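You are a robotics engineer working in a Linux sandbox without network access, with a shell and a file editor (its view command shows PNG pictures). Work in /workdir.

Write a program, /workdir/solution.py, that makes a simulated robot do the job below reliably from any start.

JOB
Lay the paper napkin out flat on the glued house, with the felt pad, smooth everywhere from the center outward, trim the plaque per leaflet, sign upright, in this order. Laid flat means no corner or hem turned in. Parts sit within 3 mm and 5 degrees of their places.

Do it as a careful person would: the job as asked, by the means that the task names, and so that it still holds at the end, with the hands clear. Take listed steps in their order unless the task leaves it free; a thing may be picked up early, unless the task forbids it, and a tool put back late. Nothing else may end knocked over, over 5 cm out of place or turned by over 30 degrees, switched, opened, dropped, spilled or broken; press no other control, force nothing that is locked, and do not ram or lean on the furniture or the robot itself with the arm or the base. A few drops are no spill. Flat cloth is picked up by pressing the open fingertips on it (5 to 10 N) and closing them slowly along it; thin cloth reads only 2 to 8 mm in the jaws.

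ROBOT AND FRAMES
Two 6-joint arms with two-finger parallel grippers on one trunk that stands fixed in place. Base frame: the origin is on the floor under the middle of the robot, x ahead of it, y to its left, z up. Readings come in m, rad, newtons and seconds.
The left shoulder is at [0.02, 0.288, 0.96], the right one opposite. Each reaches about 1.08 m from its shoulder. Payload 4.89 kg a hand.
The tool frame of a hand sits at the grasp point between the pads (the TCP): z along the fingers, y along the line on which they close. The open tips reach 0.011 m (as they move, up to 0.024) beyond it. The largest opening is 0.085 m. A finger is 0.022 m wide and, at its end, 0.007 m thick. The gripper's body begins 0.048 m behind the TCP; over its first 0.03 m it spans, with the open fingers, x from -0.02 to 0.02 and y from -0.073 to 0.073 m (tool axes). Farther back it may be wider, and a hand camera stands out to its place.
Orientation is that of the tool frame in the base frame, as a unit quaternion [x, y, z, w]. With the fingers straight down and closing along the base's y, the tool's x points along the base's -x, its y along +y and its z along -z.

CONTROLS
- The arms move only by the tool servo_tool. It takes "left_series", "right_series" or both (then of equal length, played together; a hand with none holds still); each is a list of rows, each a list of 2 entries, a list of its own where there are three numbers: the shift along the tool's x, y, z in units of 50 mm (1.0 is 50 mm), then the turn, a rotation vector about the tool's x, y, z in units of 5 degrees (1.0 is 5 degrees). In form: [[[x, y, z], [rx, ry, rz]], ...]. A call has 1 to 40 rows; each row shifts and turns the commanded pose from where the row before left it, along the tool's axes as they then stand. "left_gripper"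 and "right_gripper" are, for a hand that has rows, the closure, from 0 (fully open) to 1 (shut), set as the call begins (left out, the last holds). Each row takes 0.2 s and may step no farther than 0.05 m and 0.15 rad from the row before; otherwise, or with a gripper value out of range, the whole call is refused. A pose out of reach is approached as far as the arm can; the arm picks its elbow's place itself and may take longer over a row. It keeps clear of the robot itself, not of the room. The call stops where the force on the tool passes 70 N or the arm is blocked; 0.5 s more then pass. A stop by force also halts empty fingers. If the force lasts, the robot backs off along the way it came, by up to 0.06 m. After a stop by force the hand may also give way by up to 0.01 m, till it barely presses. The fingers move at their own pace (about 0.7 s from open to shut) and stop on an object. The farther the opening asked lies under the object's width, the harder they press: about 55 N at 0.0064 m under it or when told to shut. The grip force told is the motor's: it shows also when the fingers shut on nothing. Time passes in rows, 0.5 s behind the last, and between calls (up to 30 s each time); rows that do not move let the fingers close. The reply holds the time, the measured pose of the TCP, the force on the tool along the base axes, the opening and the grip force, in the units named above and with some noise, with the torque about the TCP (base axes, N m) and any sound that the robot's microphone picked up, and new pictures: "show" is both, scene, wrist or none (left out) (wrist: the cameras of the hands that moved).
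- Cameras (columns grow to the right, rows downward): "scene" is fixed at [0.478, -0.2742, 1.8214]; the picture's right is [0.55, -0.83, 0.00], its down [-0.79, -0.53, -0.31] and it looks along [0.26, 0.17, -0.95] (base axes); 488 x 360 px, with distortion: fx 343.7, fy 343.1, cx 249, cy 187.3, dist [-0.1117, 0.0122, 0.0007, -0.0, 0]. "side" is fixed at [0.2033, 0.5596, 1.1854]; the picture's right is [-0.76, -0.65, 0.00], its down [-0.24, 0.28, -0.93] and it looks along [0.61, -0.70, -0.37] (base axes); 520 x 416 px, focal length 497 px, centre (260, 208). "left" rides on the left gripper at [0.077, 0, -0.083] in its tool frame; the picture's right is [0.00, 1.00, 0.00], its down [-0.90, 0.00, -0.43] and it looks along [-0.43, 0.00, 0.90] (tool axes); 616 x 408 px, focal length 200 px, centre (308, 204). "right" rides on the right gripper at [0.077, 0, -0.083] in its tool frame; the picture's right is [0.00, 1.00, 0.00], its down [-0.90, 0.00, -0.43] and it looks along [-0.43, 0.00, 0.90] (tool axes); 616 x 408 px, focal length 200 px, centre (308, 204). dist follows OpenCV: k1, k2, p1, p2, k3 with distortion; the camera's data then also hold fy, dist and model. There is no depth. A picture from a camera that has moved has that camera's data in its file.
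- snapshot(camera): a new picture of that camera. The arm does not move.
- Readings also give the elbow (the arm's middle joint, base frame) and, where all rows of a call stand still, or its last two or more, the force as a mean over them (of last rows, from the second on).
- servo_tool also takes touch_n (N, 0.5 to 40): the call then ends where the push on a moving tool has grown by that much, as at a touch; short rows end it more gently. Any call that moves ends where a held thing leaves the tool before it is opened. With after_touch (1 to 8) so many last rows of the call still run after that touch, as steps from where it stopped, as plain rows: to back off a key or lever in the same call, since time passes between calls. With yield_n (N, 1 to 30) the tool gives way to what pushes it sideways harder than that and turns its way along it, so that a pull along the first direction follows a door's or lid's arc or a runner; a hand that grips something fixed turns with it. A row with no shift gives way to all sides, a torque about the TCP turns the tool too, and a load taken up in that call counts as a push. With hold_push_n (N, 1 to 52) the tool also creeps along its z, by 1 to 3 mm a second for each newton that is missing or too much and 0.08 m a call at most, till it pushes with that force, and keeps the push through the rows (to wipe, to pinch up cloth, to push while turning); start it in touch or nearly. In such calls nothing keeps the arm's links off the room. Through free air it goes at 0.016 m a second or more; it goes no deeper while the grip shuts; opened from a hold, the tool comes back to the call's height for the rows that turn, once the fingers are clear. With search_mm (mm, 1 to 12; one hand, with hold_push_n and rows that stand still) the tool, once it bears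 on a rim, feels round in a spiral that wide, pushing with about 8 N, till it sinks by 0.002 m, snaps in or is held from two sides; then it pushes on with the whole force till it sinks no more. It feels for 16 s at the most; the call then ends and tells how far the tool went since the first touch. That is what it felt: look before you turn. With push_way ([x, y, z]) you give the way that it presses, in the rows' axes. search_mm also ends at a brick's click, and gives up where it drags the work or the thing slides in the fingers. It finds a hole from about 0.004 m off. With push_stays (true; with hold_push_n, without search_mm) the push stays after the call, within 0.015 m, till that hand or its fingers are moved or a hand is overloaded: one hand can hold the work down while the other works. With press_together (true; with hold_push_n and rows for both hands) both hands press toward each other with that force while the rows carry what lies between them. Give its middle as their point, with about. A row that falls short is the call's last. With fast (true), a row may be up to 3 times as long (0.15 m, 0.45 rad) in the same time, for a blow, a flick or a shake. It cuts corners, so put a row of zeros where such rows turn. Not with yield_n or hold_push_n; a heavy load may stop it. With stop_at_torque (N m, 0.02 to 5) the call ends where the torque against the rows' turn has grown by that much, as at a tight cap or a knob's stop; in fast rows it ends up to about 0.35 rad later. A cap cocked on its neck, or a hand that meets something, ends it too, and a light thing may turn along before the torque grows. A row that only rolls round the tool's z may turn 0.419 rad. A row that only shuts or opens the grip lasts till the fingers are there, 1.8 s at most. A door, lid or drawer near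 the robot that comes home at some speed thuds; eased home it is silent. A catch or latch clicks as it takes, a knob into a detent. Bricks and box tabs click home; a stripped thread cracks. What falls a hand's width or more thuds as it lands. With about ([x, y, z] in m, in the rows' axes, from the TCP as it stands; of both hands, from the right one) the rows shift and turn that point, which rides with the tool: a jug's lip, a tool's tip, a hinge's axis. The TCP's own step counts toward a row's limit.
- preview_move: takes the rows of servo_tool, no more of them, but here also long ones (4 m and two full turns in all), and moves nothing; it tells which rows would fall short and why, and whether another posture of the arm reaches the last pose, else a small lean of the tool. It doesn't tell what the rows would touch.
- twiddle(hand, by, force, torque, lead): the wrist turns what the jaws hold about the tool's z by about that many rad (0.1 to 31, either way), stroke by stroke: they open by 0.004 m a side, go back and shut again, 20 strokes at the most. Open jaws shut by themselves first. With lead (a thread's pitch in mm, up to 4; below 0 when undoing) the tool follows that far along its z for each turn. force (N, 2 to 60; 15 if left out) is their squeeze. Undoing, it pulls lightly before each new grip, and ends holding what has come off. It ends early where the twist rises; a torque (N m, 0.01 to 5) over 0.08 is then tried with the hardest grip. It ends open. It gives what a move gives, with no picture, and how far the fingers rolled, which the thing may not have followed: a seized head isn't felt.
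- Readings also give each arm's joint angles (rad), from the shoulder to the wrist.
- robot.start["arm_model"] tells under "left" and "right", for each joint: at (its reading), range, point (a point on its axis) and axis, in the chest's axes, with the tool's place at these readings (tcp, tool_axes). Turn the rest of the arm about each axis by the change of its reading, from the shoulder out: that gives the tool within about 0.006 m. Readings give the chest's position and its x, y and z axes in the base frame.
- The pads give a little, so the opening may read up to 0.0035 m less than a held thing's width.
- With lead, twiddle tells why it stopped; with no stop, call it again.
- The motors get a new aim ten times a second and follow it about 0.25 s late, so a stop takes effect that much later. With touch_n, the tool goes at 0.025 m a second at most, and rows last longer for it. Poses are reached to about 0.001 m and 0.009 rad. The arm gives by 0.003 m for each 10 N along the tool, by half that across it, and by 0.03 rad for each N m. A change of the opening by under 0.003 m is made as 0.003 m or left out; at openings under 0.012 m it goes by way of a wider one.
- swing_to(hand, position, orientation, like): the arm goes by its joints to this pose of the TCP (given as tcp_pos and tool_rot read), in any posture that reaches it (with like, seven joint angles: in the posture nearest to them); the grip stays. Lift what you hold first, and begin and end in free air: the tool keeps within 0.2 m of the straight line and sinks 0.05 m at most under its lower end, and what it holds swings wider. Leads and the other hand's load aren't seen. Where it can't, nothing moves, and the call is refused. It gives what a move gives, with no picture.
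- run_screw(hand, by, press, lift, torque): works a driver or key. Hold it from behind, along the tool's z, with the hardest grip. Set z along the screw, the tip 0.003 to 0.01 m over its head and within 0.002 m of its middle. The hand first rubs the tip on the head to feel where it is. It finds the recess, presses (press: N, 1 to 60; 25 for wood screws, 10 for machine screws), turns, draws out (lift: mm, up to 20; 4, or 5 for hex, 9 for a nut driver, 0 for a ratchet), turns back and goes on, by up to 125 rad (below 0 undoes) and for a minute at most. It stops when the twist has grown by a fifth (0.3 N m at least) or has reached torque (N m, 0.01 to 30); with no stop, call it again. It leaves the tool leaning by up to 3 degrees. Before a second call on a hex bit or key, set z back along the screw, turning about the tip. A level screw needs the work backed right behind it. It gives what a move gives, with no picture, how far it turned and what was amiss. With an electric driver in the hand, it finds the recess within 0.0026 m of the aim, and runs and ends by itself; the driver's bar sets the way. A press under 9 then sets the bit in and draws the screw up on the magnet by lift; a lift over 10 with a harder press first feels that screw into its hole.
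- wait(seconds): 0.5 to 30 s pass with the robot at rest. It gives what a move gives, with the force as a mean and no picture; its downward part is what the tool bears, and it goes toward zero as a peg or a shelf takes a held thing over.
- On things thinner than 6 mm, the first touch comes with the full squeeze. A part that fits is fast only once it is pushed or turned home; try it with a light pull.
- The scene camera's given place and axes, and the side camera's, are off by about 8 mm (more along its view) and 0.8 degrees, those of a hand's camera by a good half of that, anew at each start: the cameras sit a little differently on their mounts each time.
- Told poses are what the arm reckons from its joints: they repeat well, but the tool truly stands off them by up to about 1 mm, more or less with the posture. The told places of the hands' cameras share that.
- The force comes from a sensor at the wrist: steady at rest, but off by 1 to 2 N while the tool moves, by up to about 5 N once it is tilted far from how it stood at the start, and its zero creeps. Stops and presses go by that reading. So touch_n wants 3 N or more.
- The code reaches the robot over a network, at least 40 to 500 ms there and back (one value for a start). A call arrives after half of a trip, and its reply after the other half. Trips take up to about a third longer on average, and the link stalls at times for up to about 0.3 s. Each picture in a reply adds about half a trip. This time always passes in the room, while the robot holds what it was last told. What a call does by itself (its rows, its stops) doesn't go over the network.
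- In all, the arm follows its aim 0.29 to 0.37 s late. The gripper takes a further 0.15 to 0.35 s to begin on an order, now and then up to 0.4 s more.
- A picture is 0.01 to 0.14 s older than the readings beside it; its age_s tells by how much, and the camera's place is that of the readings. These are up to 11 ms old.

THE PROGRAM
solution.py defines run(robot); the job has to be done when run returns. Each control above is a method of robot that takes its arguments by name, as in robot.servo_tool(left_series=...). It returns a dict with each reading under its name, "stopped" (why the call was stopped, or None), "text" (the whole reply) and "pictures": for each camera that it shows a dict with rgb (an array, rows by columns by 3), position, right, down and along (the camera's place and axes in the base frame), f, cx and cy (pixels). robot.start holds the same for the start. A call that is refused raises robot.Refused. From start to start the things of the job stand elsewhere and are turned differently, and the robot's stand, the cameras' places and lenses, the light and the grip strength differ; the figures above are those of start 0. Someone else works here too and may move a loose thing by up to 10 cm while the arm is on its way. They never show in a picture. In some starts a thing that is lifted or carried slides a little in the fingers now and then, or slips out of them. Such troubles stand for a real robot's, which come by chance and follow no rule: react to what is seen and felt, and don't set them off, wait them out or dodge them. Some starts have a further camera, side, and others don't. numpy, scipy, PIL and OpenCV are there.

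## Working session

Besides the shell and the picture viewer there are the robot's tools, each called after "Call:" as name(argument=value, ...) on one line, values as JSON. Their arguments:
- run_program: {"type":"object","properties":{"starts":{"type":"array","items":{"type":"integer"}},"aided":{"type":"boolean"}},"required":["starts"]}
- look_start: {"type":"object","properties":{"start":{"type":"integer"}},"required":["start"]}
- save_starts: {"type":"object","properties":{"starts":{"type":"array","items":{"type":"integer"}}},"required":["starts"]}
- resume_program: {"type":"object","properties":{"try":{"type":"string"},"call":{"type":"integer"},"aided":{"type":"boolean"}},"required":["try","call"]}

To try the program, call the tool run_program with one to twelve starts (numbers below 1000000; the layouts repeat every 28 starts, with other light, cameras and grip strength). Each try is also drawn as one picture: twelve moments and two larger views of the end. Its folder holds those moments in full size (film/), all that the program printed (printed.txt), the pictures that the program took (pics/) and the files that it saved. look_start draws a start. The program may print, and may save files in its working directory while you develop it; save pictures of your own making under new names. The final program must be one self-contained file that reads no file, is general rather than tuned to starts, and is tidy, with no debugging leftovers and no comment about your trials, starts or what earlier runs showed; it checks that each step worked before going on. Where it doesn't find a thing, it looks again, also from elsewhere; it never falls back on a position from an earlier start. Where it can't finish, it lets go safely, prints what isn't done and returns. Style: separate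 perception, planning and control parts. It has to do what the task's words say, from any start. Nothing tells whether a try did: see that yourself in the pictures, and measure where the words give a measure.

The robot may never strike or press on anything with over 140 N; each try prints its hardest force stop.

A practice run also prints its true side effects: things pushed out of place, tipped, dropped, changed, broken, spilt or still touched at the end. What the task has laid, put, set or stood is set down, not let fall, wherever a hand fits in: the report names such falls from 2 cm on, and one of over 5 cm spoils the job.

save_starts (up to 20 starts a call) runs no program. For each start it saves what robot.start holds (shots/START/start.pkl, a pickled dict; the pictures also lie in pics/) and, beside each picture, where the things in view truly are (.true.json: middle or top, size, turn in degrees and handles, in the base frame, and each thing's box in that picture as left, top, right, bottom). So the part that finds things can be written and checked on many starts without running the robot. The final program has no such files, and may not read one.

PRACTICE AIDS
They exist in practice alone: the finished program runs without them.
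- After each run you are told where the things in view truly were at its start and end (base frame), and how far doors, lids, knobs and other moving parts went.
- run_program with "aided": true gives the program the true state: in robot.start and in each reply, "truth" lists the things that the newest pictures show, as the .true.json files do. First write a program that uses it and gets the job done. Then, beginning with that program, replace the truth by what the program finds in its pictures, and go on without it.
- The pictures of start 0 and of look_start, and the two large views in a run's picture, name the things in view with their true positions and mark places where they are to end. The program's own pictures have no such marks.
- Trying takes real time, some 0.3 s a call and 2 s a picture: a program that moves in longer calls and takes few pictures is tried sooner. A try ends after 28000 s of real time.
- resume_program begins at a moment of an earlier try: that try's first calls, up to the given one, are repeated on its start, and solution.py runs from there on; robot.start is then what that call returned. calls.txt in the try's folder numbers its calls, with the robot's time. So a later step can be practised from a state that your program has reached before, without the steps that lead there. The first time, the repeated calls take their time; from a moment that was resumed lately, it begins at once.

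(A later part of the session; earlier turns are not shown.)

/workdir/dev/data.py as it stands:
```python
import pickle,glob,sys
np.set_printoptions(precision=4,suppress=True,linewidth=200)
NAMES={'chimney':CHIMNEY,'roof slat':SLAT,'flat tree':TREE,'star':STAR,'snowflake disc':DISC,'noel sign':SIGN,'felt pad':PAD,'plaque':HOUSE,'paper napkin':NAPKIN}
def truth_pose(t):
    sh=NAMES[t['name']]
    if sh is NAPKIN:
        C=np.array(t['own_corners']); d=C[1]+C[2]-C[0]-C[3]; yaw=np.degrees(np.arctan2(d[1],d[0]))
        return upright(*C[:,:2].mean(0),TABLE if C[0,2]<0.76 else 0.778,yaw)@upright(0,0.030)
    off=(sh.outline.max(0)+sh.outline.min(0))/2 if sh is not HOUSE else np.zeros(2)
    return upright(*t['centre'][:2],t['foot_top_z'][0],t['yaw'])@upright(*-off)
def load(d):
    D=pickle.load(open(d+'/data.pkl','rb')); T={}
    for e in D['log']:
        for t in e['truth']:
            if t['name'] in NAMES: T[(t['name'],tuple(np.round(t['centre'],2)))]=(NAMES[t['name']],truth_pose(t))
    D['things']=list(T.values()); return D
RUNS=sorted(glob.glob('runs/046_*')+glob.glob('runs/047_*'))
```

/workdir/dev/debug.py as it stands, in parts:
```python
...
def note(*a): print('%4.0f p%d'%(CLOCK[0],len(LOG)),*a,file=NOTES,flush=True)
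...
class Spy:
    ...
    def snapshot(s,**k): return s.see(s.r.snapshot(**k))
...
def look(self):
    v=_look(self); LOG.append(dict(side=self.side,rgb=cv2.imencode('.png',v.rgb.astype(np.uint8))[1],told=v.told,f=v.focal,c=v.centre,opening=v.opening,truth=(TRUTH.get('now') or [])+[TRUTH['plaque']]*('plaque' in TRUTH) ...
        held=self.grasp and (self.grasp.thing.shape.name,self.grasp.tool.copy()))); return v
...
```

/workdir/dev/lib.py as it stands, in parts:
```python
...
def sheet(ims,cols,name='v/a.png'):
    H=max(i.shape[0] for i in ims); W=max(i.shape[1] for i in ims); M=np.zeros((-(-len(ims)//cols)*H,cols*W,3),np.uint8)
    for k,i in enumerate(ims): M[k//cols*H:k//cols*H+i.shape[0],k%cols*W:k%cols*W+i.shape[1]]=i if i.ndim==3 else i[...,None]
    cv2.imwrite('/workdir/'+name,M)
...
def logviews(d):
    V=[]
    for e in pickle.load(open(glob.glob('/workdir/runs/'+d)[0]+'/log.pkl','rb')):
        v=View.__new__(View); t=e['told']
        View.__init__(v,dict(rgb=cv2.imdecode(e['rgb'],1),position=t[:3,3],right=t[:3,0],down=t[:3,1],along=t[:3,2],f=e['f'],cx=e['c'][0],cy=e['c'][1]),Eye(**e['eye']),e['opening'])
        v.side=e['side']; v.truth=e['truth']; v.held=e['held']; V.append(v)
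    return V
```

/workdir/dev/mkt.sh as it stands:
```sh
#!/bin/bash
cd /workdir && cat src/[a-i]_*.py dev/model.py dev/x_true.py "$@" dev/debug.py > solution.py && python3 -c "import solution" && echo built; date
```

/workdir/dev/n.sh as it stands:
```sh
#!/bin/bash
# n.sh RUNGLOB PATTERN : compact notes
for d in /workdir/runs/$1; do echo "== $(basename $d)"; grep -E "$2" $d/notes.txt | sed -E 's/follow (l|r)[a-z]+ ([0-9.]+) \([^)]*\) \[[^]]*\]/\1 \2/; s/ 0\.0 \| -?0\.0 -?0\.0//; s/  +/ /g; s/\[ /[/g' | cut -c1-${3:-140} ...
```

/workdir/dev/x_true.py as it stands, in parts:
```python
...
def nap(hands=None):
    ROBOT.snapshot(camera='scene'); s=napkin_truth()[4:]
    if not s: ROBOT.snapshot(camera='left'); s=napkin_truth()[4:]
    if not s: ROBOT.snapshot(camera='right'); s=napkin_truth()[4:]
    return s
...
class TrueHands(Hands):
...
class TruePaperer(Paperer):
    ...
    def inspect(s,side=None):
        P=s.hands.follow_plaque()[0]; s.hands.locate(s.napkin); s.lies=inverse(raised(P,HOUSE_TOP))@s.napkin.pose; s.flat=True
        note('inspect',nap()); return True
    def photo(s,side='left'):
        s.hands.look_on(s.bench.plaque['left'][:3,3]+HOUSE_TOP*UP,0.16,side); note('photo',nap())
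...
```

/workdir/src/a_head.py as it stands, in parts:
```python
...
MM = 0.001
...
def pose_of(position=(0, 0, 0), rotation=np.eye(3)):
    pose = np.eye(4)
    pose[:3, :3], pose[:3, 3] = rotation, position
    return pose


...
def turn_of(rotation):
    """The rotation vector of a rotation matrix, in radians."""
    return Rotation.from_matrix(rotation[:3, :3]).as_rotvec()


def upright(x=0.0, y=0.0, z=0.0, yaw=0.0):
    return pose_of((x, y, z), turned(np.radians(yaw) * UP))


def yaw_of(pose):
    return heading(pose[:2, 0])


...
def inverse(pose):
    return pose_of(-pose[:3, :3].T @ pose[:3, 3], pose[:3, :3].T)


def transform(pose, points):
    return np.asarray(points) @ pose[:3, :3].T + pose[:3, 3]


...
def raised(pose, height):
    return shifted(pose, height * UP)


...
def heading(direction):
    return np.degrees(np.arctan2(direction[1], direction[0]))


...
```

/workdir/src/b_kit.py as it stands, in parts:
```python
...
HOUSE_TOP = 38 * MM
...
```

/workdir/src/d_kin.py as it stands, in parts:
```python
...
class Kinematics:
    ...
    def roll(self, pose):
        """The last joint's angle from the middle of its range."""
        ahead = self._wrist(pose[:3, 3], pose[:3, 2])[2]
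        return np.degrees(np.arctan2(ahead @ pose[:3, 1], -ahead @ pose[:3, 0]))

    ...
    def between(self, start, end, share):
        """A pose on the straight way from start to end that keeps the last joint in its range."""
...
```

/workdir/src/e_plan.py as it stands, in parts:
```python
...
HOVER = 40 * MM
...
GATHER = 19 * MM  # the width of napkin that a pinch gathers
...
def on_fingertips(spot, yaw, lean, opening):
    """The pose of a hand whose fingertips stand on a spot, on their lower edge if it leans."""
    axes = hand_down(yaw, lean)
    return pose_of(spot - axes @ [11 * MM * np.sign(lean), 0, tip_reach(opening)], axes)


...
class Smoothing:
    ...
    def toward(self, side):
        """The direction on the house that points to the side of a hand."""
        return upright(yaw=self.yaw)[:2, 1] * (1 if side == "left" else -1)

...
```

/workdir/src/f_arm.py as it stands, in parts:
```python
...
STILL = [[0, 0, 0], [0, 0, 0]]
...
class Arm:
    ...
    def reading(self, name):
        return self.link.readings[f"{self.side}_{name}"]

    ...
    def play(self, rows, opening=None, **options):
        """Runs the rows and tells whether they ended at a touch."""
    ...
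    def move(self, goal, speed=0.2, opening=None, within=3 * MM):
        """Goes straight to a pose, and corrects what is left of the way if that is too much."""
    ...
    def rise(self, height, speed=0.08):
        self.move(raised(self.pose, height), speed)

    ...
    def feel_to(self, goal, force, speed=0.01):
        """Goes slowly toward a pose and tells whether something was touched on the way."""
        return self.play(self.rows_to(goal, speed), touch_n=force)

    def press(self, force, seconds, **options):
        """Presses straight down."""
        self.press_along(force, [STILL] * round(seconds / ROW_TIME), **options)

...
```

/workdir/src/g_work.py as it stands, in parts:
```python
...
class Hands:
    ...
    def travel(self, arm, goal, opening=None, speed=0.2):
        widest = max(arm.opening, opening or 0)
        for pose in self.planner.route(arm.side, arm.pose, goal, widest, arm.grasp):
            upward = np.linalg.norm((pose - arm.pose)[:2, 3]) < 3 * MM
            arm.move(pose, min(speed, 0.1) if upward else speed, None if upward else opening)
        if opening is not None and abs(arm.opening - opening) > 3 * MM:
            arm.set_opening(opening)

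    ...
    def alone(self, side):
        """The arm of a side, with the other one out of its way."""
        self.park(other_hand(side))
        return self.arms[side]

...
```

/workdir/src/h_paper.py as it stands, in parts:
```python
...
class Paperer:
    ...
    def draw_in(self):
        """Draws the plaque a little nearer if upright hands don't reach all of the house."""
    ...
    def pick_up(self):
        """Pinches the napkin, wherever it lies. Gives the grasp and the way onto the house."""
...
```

```bash
cd /workdir; dev/n.sh '077_*' 'bare|way0|wait|laid' 130 | sed 's/, /,/g'; for d in runs/077_*; do echo -n "$(basename $d): "; grep " H " $d/notes.txt | grep -v end | awk '{printf "%s%s(%s/%s/%s t%s) ", substr($4,1,1),$5,$7,$8,$9,$14}'; echo; done
```

```text
== 077_start0
 27 p0 bare 0.01 [-2.4 -0.9 0.1] [-0.2 -0.5 -0.1] rot0.1 F[-2.5 -1.1 0.9] 
 32 p0 bare 0.003 [-2.6 -1.2 -0.4] [0. 0.6 -0.4] rot0.1 F[-2.3 -1.4 0.9] 
 71 p1 way0 tilt 8 roll -21 [[-60,-141,45],[45,-127,28],[47,-82,101],[-45,-87,112]]
 74 p2 wait [[-60,-142,46],[46,-128,28],[47,-82,101],[-46,-87,113]]
 96 p5 laid d[0.5 0.2] rot-0 L[0 0 -6 -1] z[0 0 1 14] top14 open1.0
== 077_start10
 26 p0 bare 0.01 [-1.5 -1.2 2.2] [-0.2 0.4 0.1] rot0.3 F[-1.9 -1.4 3.2] 
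 32 p0 bare 0.003 [-1.4 -0.9 2.1] [0. 0.1 0.2] rot0.5 F[-1.5 -0.9 3.1] 
 75 p1 way0 tilt 2 roll 169 [[-48,-123,16],[52,-82,4],[32,-49,88],[-43,-84,110]]
 79 p2 wait [[-48,-123,15],[52,-81,4],[32,-49,88],[-43,-84,109]]
 98 p5 laid d[-3.2 6. ] rot2 L[-1 -3 -10 -1] z[0 0 6 10] top12 open1.0
== 077_start13
 12 p0 bare 0.01 [2.2 1.7 2.5] [0.7 0.4 -0.1] rot0.3 F[2.5 2. 2.8] 
 18 p0 bare 0.003 [2.2 2.2 2. ] [-0.1 -0.3 -0.2] rot0.3 F[2.2 2.4 2.9] 
 49 p1 way0 tilt 0 roll -22 [[-57,-145,54],[47,-127,34],[48,-82,103],[-44,-88,118]]
 52 p2 wait [[-58,-147,56],[46,-129,34],[47,-83,102],[-45,-88,119]]
 74 p5 laid d[-1.1 -2.8] rot0 L[0 0 -5 1] z[0 0 0 3] top10 open1.0
== 077_start15
 29 p0 bare 0.01 [0. 0.9 -0.8] [0.1 -0.9 -0.7] rot0.3 F[0.6 1.4 -0.3] 
 34 p0 bare 0.003 [0.2 1.4 -1. ] [0. 0.7 -0.7] rot0.2 F[0.7 2.3 0.4] 
 76 p1 way0 tilt 0 roll -20 [[-64,-141,55],[38,-117,29],[49,-80,107],[-46,-89,116]]
 78 p2 wait [[-65,-143,57],[37,-120,29],[48,-80,107],[-46,-89,117]]
 96 p5 laid d[0.7 -1.2] rot1 L[0 1 -4 0] z[0 0 0 1] top10 open1.0
== 077_start2
 31 p0 bare 0.01 [1.4 -0.2 2.8] [0.4 -0.5 0. ] rot0.3 F[1.3 -0.3 3.5] 
 39 p0 bare 0.003 [0.5 0.4 2.6] [0.2 -0.7 0.2] rot0.2 F[0.7 0.6 3.6] 
 78 p1 way0 tilt 2 roll -108 [[-32,-131,17],[62,-79,12],[46,-54,97],[-40,-89,103]]
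 82 p2 wait [[-31,-132,17],[64,-81,12],[46,-54,97],[-40,-88,103]]
 102 p5 laid d[8.1 3.9] rot12 L[0 0 -5 0] z[0 -1 0 2] top9 open1.0
== 077_start21
 12 p0 bare 0.01 [-1.3 -1.1 -2.2] [-0.3 0.7 0.5] rot0.1 F[-0.9 -1.2 -1.1] 
 17 p0 bare 0.003 [-1.1 -1.2 -2.6] [0.1 -0.5 0.4] rot0.0 F[-0.7 -0.9 -1.4] 
 56 p1 way0 tilt 2 roll 170 [[-15,-134,8],[55,-55,0],[0,-37,83],[-34,-88,98]]
 58 p2 wait [[-15,-133,8],[55,-55,0],[0,-37,82],[-34,-88,98]]
 77 p5 laid d[16.8 12.8] rot21 L[0 -10 -15 0] z[0 -3 0 0] top21 open0.96
== 077_start35
 40 p0 bare 0.01 [0.5 -3.3 -3.7] [0.2 -0.3 0.6] rot0.2 F[1.1 -2.9 -2.9] 
 49 p0 bare 0.003 [1.4 -2. -4.4] [0.5 0.2 0.5] rot0.1 F[0.9 -2.9 -2.8] 
 90 p1 way0 tilt 6 roll -115 [[-41,-149,38],[50,-95,16],[45,-59,98],[-39,-93,109]]
 94 p2 wait [[-40,-149,37],[53,-97,17],[45,-59,98],[-39,-93,109]]
 120 p5 laid d[3.3 2.3] rot7 L[0 0 -5 -1] z[0 0 0 1] top10 open1.0
== 077_start37
 49 p0 bare 0.01 [-2.6 -0.7 0.8] [-0.2 -0.2 0. ] rot0.2 F[-2.9 -0.5 2.5] 
 55 p0 bare 0.003 [-3.3 0.1 1. ] [0.5 0.3 0. ] rot0.4 F[-2.6 0. 2. ] 
 100 p1 way0 tilt 2 roll 82 [[-33,-131,13],[68,-92,16],[42,-59,96],[-42,-86,101]]
 104 p2 wait [[-33,-131,13],[67,-91,15],[42,-59,96],[-42,-86,101]]
 126 p5 laid d[-4.6 0.9] rot-5 L[0 1 -5 1] z[0 0 3 4] top7 open1.0
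== 077_start38
 25 p0 bare 0.01 [2.7 -1. 0.8] [0.3 0.3 -0.8] rot0.1 F[2.6 -0.8 1.5] 
 31 p0 bare 0.003 [2.4 -0.7 0. ] [-0.4 -0.5 -0.8] rot0.1 F[2.7 -0.9 1. ] 
 70 p1 way0 tilt 2 roll 168 [[-43,-112,6],[57,-73,0],[42,-44,96],[-42,-86,106]]
 73 p2 wait [[-43,-112,5],[57,-73,0],[42,-44,96],[-42,-86,106]]
 91 p5 laid d[6.1 7.1] rot8 L[-1 0 -6 0] z[0 0 6 2] top8 open1.0
== 077_start49
 12 p0 bare 0.01 [1.9 -1.3 1.6] [0.4 -0.5 -0.2] rot0.3 F[1.9 -1.9 2.6] 
 18 p0 bare 0.003 [1.8 -1.4 1.6] [0.1 0.6 -0.2] rot0.3 F[1.8 -1.4 2.6] 
 63 p1 way0 tilt 2 roll 170 [[-32,-125,8],[60,-69,2],[27,-47,85],[-39,-88,103]]
 66 p2 wait [[-32,-124,8],[60,-69,2],[27,-47,85],[-39,-88,103]]
 82 p5 laid d[5. 11.3] rot27 L[-21 -26 -13 -2] z[2 2 2 2] top14 open0.96
== 077_start7
 35 p0 bare 0.01 [-3.6 -0.4 0.4] [0.3 -0. -0.5] rot0.2 F[-3.1 0.2 0.6] 
 41 p0 bare 0.003 [-3.8 0. -1. ] [0.1 -0.1 -0.5] rot0.1 F[-4.2 0.5 0. ] 
 72 p1 way0 tilt 6 roll -115 [[-60,-145,55],[38,-113,22],[46,-75,96],[-42,-91,122]]
 75 p2 wait [[-61,-147,57],[37,-116,22],[46,-75,95],[-42,-91,122]]
 93 p5 laid d[-0.3 0.6] rot6 L[-5 -9 -4 1] z[0 14 2 1] top14 open1.0
== 077_start9
 44 p0 bare 0.01 [0.4 -1.1 0.1] [-0.3 -0.3 -0.6] rot0.4 F[0.6 -0.9 0.9] 
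 50 p0 bare 0.003 [0.8 -1.2 -0.2] [-0.5 1. -0.7] rot0.2 F[0.5 -1.5 0.9] 
 88 p1 way0 tilt 4 roll 81 [[-36,-133,14],[65,-93,12],[42,-58,94],[-42,-88,102]]
 92 p2 wait [[-37,-131,14],[64,-93,12],[42,-59,94],[-42,-87,102]]
 108 p5 laid d[-5.1 -1.3] rot-6 L[1 0 -2 1] z[0 0 1 4] top6 open1.0
077_start0: r0(0.5/1.1/1.1 t14) r5(0.4/1.2/5.6 t14) r7(0.9/1.8/8.0 t15) r10(0.0/1.4/10.1 t15) r14(0.6/0.6/16.6 t15) r20(0.4/1.1/20.1 t15) l0(1.5/3.0/3.0 t13) l5(2.1/2.3/6.5 t13) l7(2.0/2.2/10.1 t13) l10(1.9/2.4/10.8 t13) l14(1.6/2.4/16.5 t13) l20(1.9/2.9/21.6 t13) 
077_start10: r0(2.3/3.5/3.5 t12) r5(2.3/2.9/7.0 t14) r7(2.0/3.1/9.0 t14) r10(2.3/3.2/12.5 t14) r14(2.4/3.1/14.9 t14) r20(2.7/3.4/24.9 t17) l0(0.0/1.5/1.5 t15) l5(-0.1/1.5/4.8 t15) l7(0.2/1.1/7.2 t15) l10(0.1/1.4/9.1 t15) l14(0.5/1.1/15.0 t15) l20(0.1/1.2/19.6 t15) 
077_start13: r0(2.0/3.0/3.0 t10) r5(1.9/2.9/6.6 t10) r7(1.7/2.2/8.7 t10) r10(1.8/2.7/11.4 t10) r14(1.9/4.7/14.6 t10) r20(2.3/3.0/22.4 t11) l0(0.9/1.3/1.3 t10) l5(0.7/1.5/5.4 t10) l7(0.8/2.0/8.0 t11) l10(0.9/1.2/11.8 t11) l14(0.6/1.4/14.3 t11) l20(0.8/1.3/20.8 t11) 
077_start15: r0(0.3/0.6/0.6 t10) r5(0.2/1.2/4.9 t10) r7(0.3/-0.4/8.0 t10) r10(0.2/0.5/11.0 t10) r14(-0.6/0.0/14.0 t10) r20(-0.5/0.8/20.2 t10) l0(1.2/2.0/2.0 t10) l5(1.1/1.1/7.6 t11) l7(1.0/2.0/7.6 t11) l10(1.4/1.8/12.1 t10) l14(0.9/2.0/14.2 t10) l20(0.7/1.1/21.5 t20) 
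077_start2: r0(2.6/3.8/3.8 t9) r5(2.8/3.0/7.2 t9) r7(3.3/3.8/10.6 t9) r10(2.6/3.6/13.5 t9) r14(3.6/4.1/17.7 t9) r20(2.8/3.2/23.1 t10) l0(3.1/4.3/4.3 t9) l5(3.3/3.8/7.9 t9) l7(3.3/4.3/11.1 t9) l10(3.7/4.6/13.9 t12) l14(3.1/4.7/17.4 t14) l20(3.2/4.4/23.9 t15) 
077_start21: r0(-2.3/-0.9/-0.9 t21) r5(-2.3/-0.6/3.0 t21) r7(-2.2/-1.5/4.8 t21) r10(-2.3/-1.1/8.3 t21) r14(-2.1/-0.8/11.1 t21) r20(-2.3/-1.3/16.9 t21) l0(-1.4/-0.1/-0.1 t13) l5(-1.0/-0.3/5.4 t13) l7(-1.2/-0.1/5.9 t13) l10(-1.5/-0.4/8.3 t15) l14(-1.7/0.1/12.1 t15) l20(-1.0/0.4/18.4 t15) 
077_start35: r0(-4.0/-2.7/-2.7 t10) 
077_start37: r0(1.9/2.8/2.8 t22) r5(1.5/3.2/7.7 t20) r7(1.6/3.3/8.6 t22) r10(1.4/2.3/12.2 t22) r14(1.8/3.1/16.7 t23) r20(1.6/2.7/22.5 t22) l0(-0.5/0.3/0.3 t12) l5(-0.8/0.3/4.1 t12) l7(0.0/0.5/6.8 t12) l10(-0.6/0.4/8.6 t12) l14(-0.6/0.8/14.8 t12) l20(-0.5/0.4/20.6 t12) 
077_start38: r0(0.4/1.5/1.5 t7) r5(0.7/1.2/5.2 t8) r7(0.4/1.5/7.0 t8) r10(0.6/1.4/10.6 t8) r14(0.5/1.7/13.2 t8) r20(0.7/1.7/19.4 t8) l0(-2.5/-1.4/-1.4 t27) l5(-2.0/-1.0/2.6 t12) l7(-2.5/-0.1/4.7 t12) l10(-2.1/-2.0/8.2 t13) l14(-2.4/-1.5/9.8 t12) l20(-2.6/-0.9/16.6 t12) 
077_start49: r0(1.6/2.4/2.4 t14) r5(1.4/2.5/6.4 t14) r7(1.4/2.3/8.1 t14) r10(1.9/2.7/12.4 t14) r14(1.2/2.5/14.1 t14) r20(1.6/2.2/22.4 t14) l0(-0.6/0.6/0.6 t11) l5(-0.6/0.3/3.9 t11) l7(-0.8/0.3/6.5 t9) l10(-0.7/-0.2/10.0 t10) l14(-0.3/0.6/12.7 t10) l20(-0.5/0.0/20.2 t9) 
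077_start7: r0(0.0/0.9/0.9 t13) r5(-0.7/0.4/3.7 t14) r7(0.1/1.0/8.1 t13) r10(-0.1/1.3/8.1 t13) r14(0.2/0.9/14.0 t13) r20(0.2/1.0/19.8 t12) l0(1.3/1.5/1.5 t15) l5(0.7/0.7/6.5 t12) l7(0.4/1.7/7.2 t12) l10(1.1/2.0/11.1 t12) l14(0.6/1.5/14.6 t12) l20(0.3/2.1/19.2 t12) 
077_start9: r0(0.3/1.0/1.0 t7) r5(-0.2/1.5/4.7 t5) r7(-0.1/0.9/6.5 t6) r10(-0.1/1.1/8.9 t6) r14(0.1/0.8/14.8 t6) r20(0.2/1.2/21.0 t6) l0(0.6/1.3/1.3 t6) l5(0.3/1.6/5.2 t6) l7(1.0/1.4/6.9 t7) l10(0.0/1.4/9.4 t7) l14(0.3/1.1/14.0 t7) l20(0.6/1.3/19.4 t8) 
```

```bash
cd /workdir; cat > dev/z.py <<'EOF'
exec(open('/workdir/dev/lib.py').read())
ims=[]
for a in sys.argv[2:]:
    run,p,x,y,w,h=a.split(','); x,y,w,h=map(int,(x,y,w,h))
    V=logviews(run); im=V[int(p)-1].rgb[y:y+h,x:x+w,::-1]; im=(255*(im/255)**.6).astype(np.uint8); s=450/w
    ims.append(cv2.resize(im,None,fx=s,fy=s,interpolation=cv2.INTER_CUBIC))
sheet(ims,int(sys.argv[1]))
EOF
python3 dev/z.py 4 076_start99,{1,3,5,7,9,11},330,200,120,110 075_start109,{34,35},150,170,320,238; ls runs/077_start37/pics | tail -5; ls runs/077_start37/film
```

```text
189_scene.png
191_scene.json
191_scene.png
192_scene.json
192_scene.png
00_0s.png
01_27s.png
02_58s.png
03_96s.png
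04_125s.png
05_161s.png
06_196s.png
07_236s.png
08_259s.png
09_278s.png
10_305s.png
11_308s.png
```

View /workdir/v/a.png

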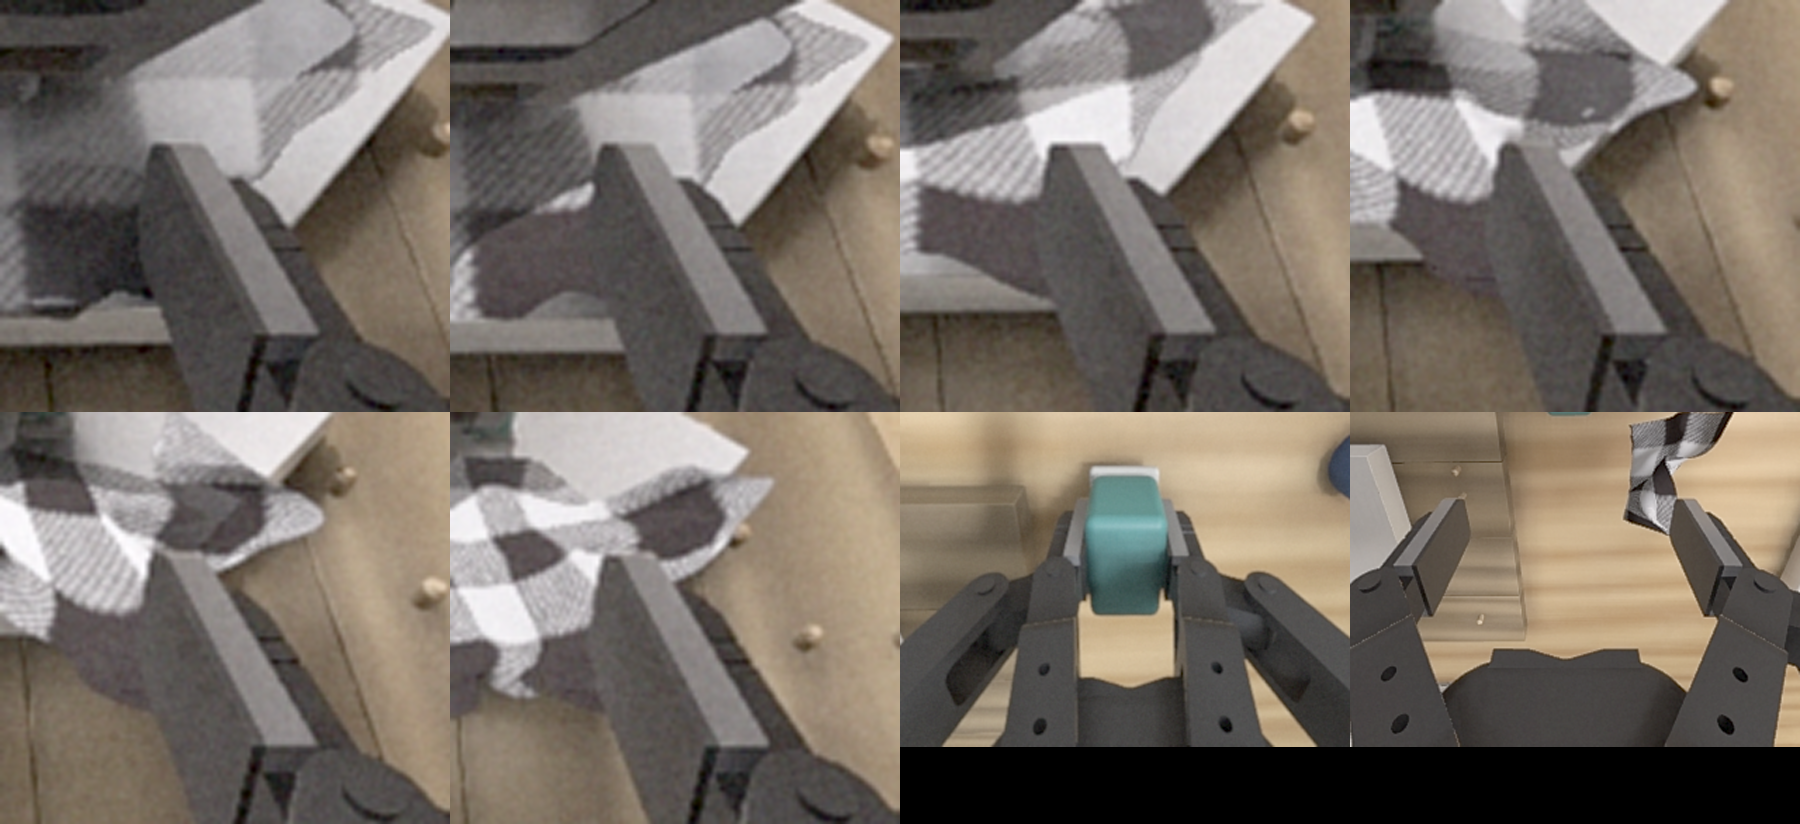

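```bash
cd /workdir; cat > dev/x_1.py <<'EOF'
def corners(H,arm=None):
    for cam in('scene','left','right'):
        T=[t for t in ROBOT.snapshot(camera=cam).get('truth',[]) if t['name']=='paper napkin']
        if T and arm:
            P=arm.pose; F=upright(*P[:3,3],yaw_of(P)+90)
            return np.round(transform(inverse(F),T[0]['own_corners'])*1e3).astype(int).tolist()
        if T: return T[0]['top_z']*1e3-778
def slow(arm,goal,n):
    s=arm.pose; poses=[arm.kinematics.between(s,goal,k/n) for k in range(1,n+1)]
    arm.play([[list(d[:3,3]/.05),list(np.degrees(turn_of(d))/5)] for d in(inverse(a)@b for a,b in zip([s,*poses],poses))]+[STILL])
def run(robot):
    V=int(robot.start['pictures']['left']['rgb'].astype(int).sum())%3
    H=TrueHands(robot); p=TruePaperer(H); p.draw_in()
    grasp,(lifted,*way)=p.pick_up(); arm=H.arms[grasp.side]; K=arm.kinematics
    arm.move(lifted,.1); note('V',V,'lift',corners(H,arm)); arm.look()
    def spin():
        s=arm.pose; e=pose_of(s[:3,3],way[0][:3,:3]); d=K.roll(e)-K.roll(s); n=int(abs(d)/46)+1
        for k in range(1,n+1):
            slow(arm,K.between(s,e,k/n),8 if V==0 else 30); note('V spin %.0f'%(d*k/n),corners(H,arm))
    if V<2: spin(); arm.move(way[0],.1)
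    else:
        arm.move(pose_of(way[0][:3,3],arm.pose[:3,:3]),.04); note('V moved',corners(H,arm)); spin()
    note('V way0',corners(H,arm)); arm.look()
    for q in way[1:-1]: arm.move(q,.05); arm.look()
    arm.move(way[-1],.05,within=.7*MM); arm.feel_to(raised(way[-1],-18*MM),3); arm.press(4,.6); arm.grasp=None
    for o in(GATHER/2,GATHER): arm.press(4,.6,opening=o)
    arm.rise(HOVER,.05); H.bench.loose.remove(p.napkin); note('V laid',nap()); p.photo(); p.inspect()
    rng=np.random.default_rng(int(CLOCK[0]*100))
    for side in('right','left'):
        out=p.plan.toward(side); sidew=abs(out[0])>.5; spread=(68 if sidew else 44)*MM
        h=H.alone(side)
        for k in range(10):
            spot=np.array([0,-26 if sidew else -12])*MM+out*38*MM+rng.uniform(-4,4,2)*MM
            pose=H.bench.plaque[side]@p.lies@on_fingertips(np.append(spot,HOUSE_TOP),heading(out),-62,spread)
            if k==0: H.travel(h,raised(pose,HOVER),spread,.15)
            h.move(raised(pose,16*MM),.05); h.move(raised(pose,4*MM),.05,within=1*MM); f0=h.reading('ft_force')[2]
            h.feel_to(raised(pose,-.01),3); h.press(max(1,6+f0),1.4)
            h.move(raised(pose,25*MM),.05); t1=corners(H)
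            note('H',side,k,spot/MM,'top %.0f'%t1)
        h.rise(HOVER); t=corners(H); note('H end',nap())
        if t>35: return
EOF
dev/mkt.sh dev/x_path.py dev/x_1.py
```

```text
built
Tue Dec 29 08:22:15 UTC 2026
```

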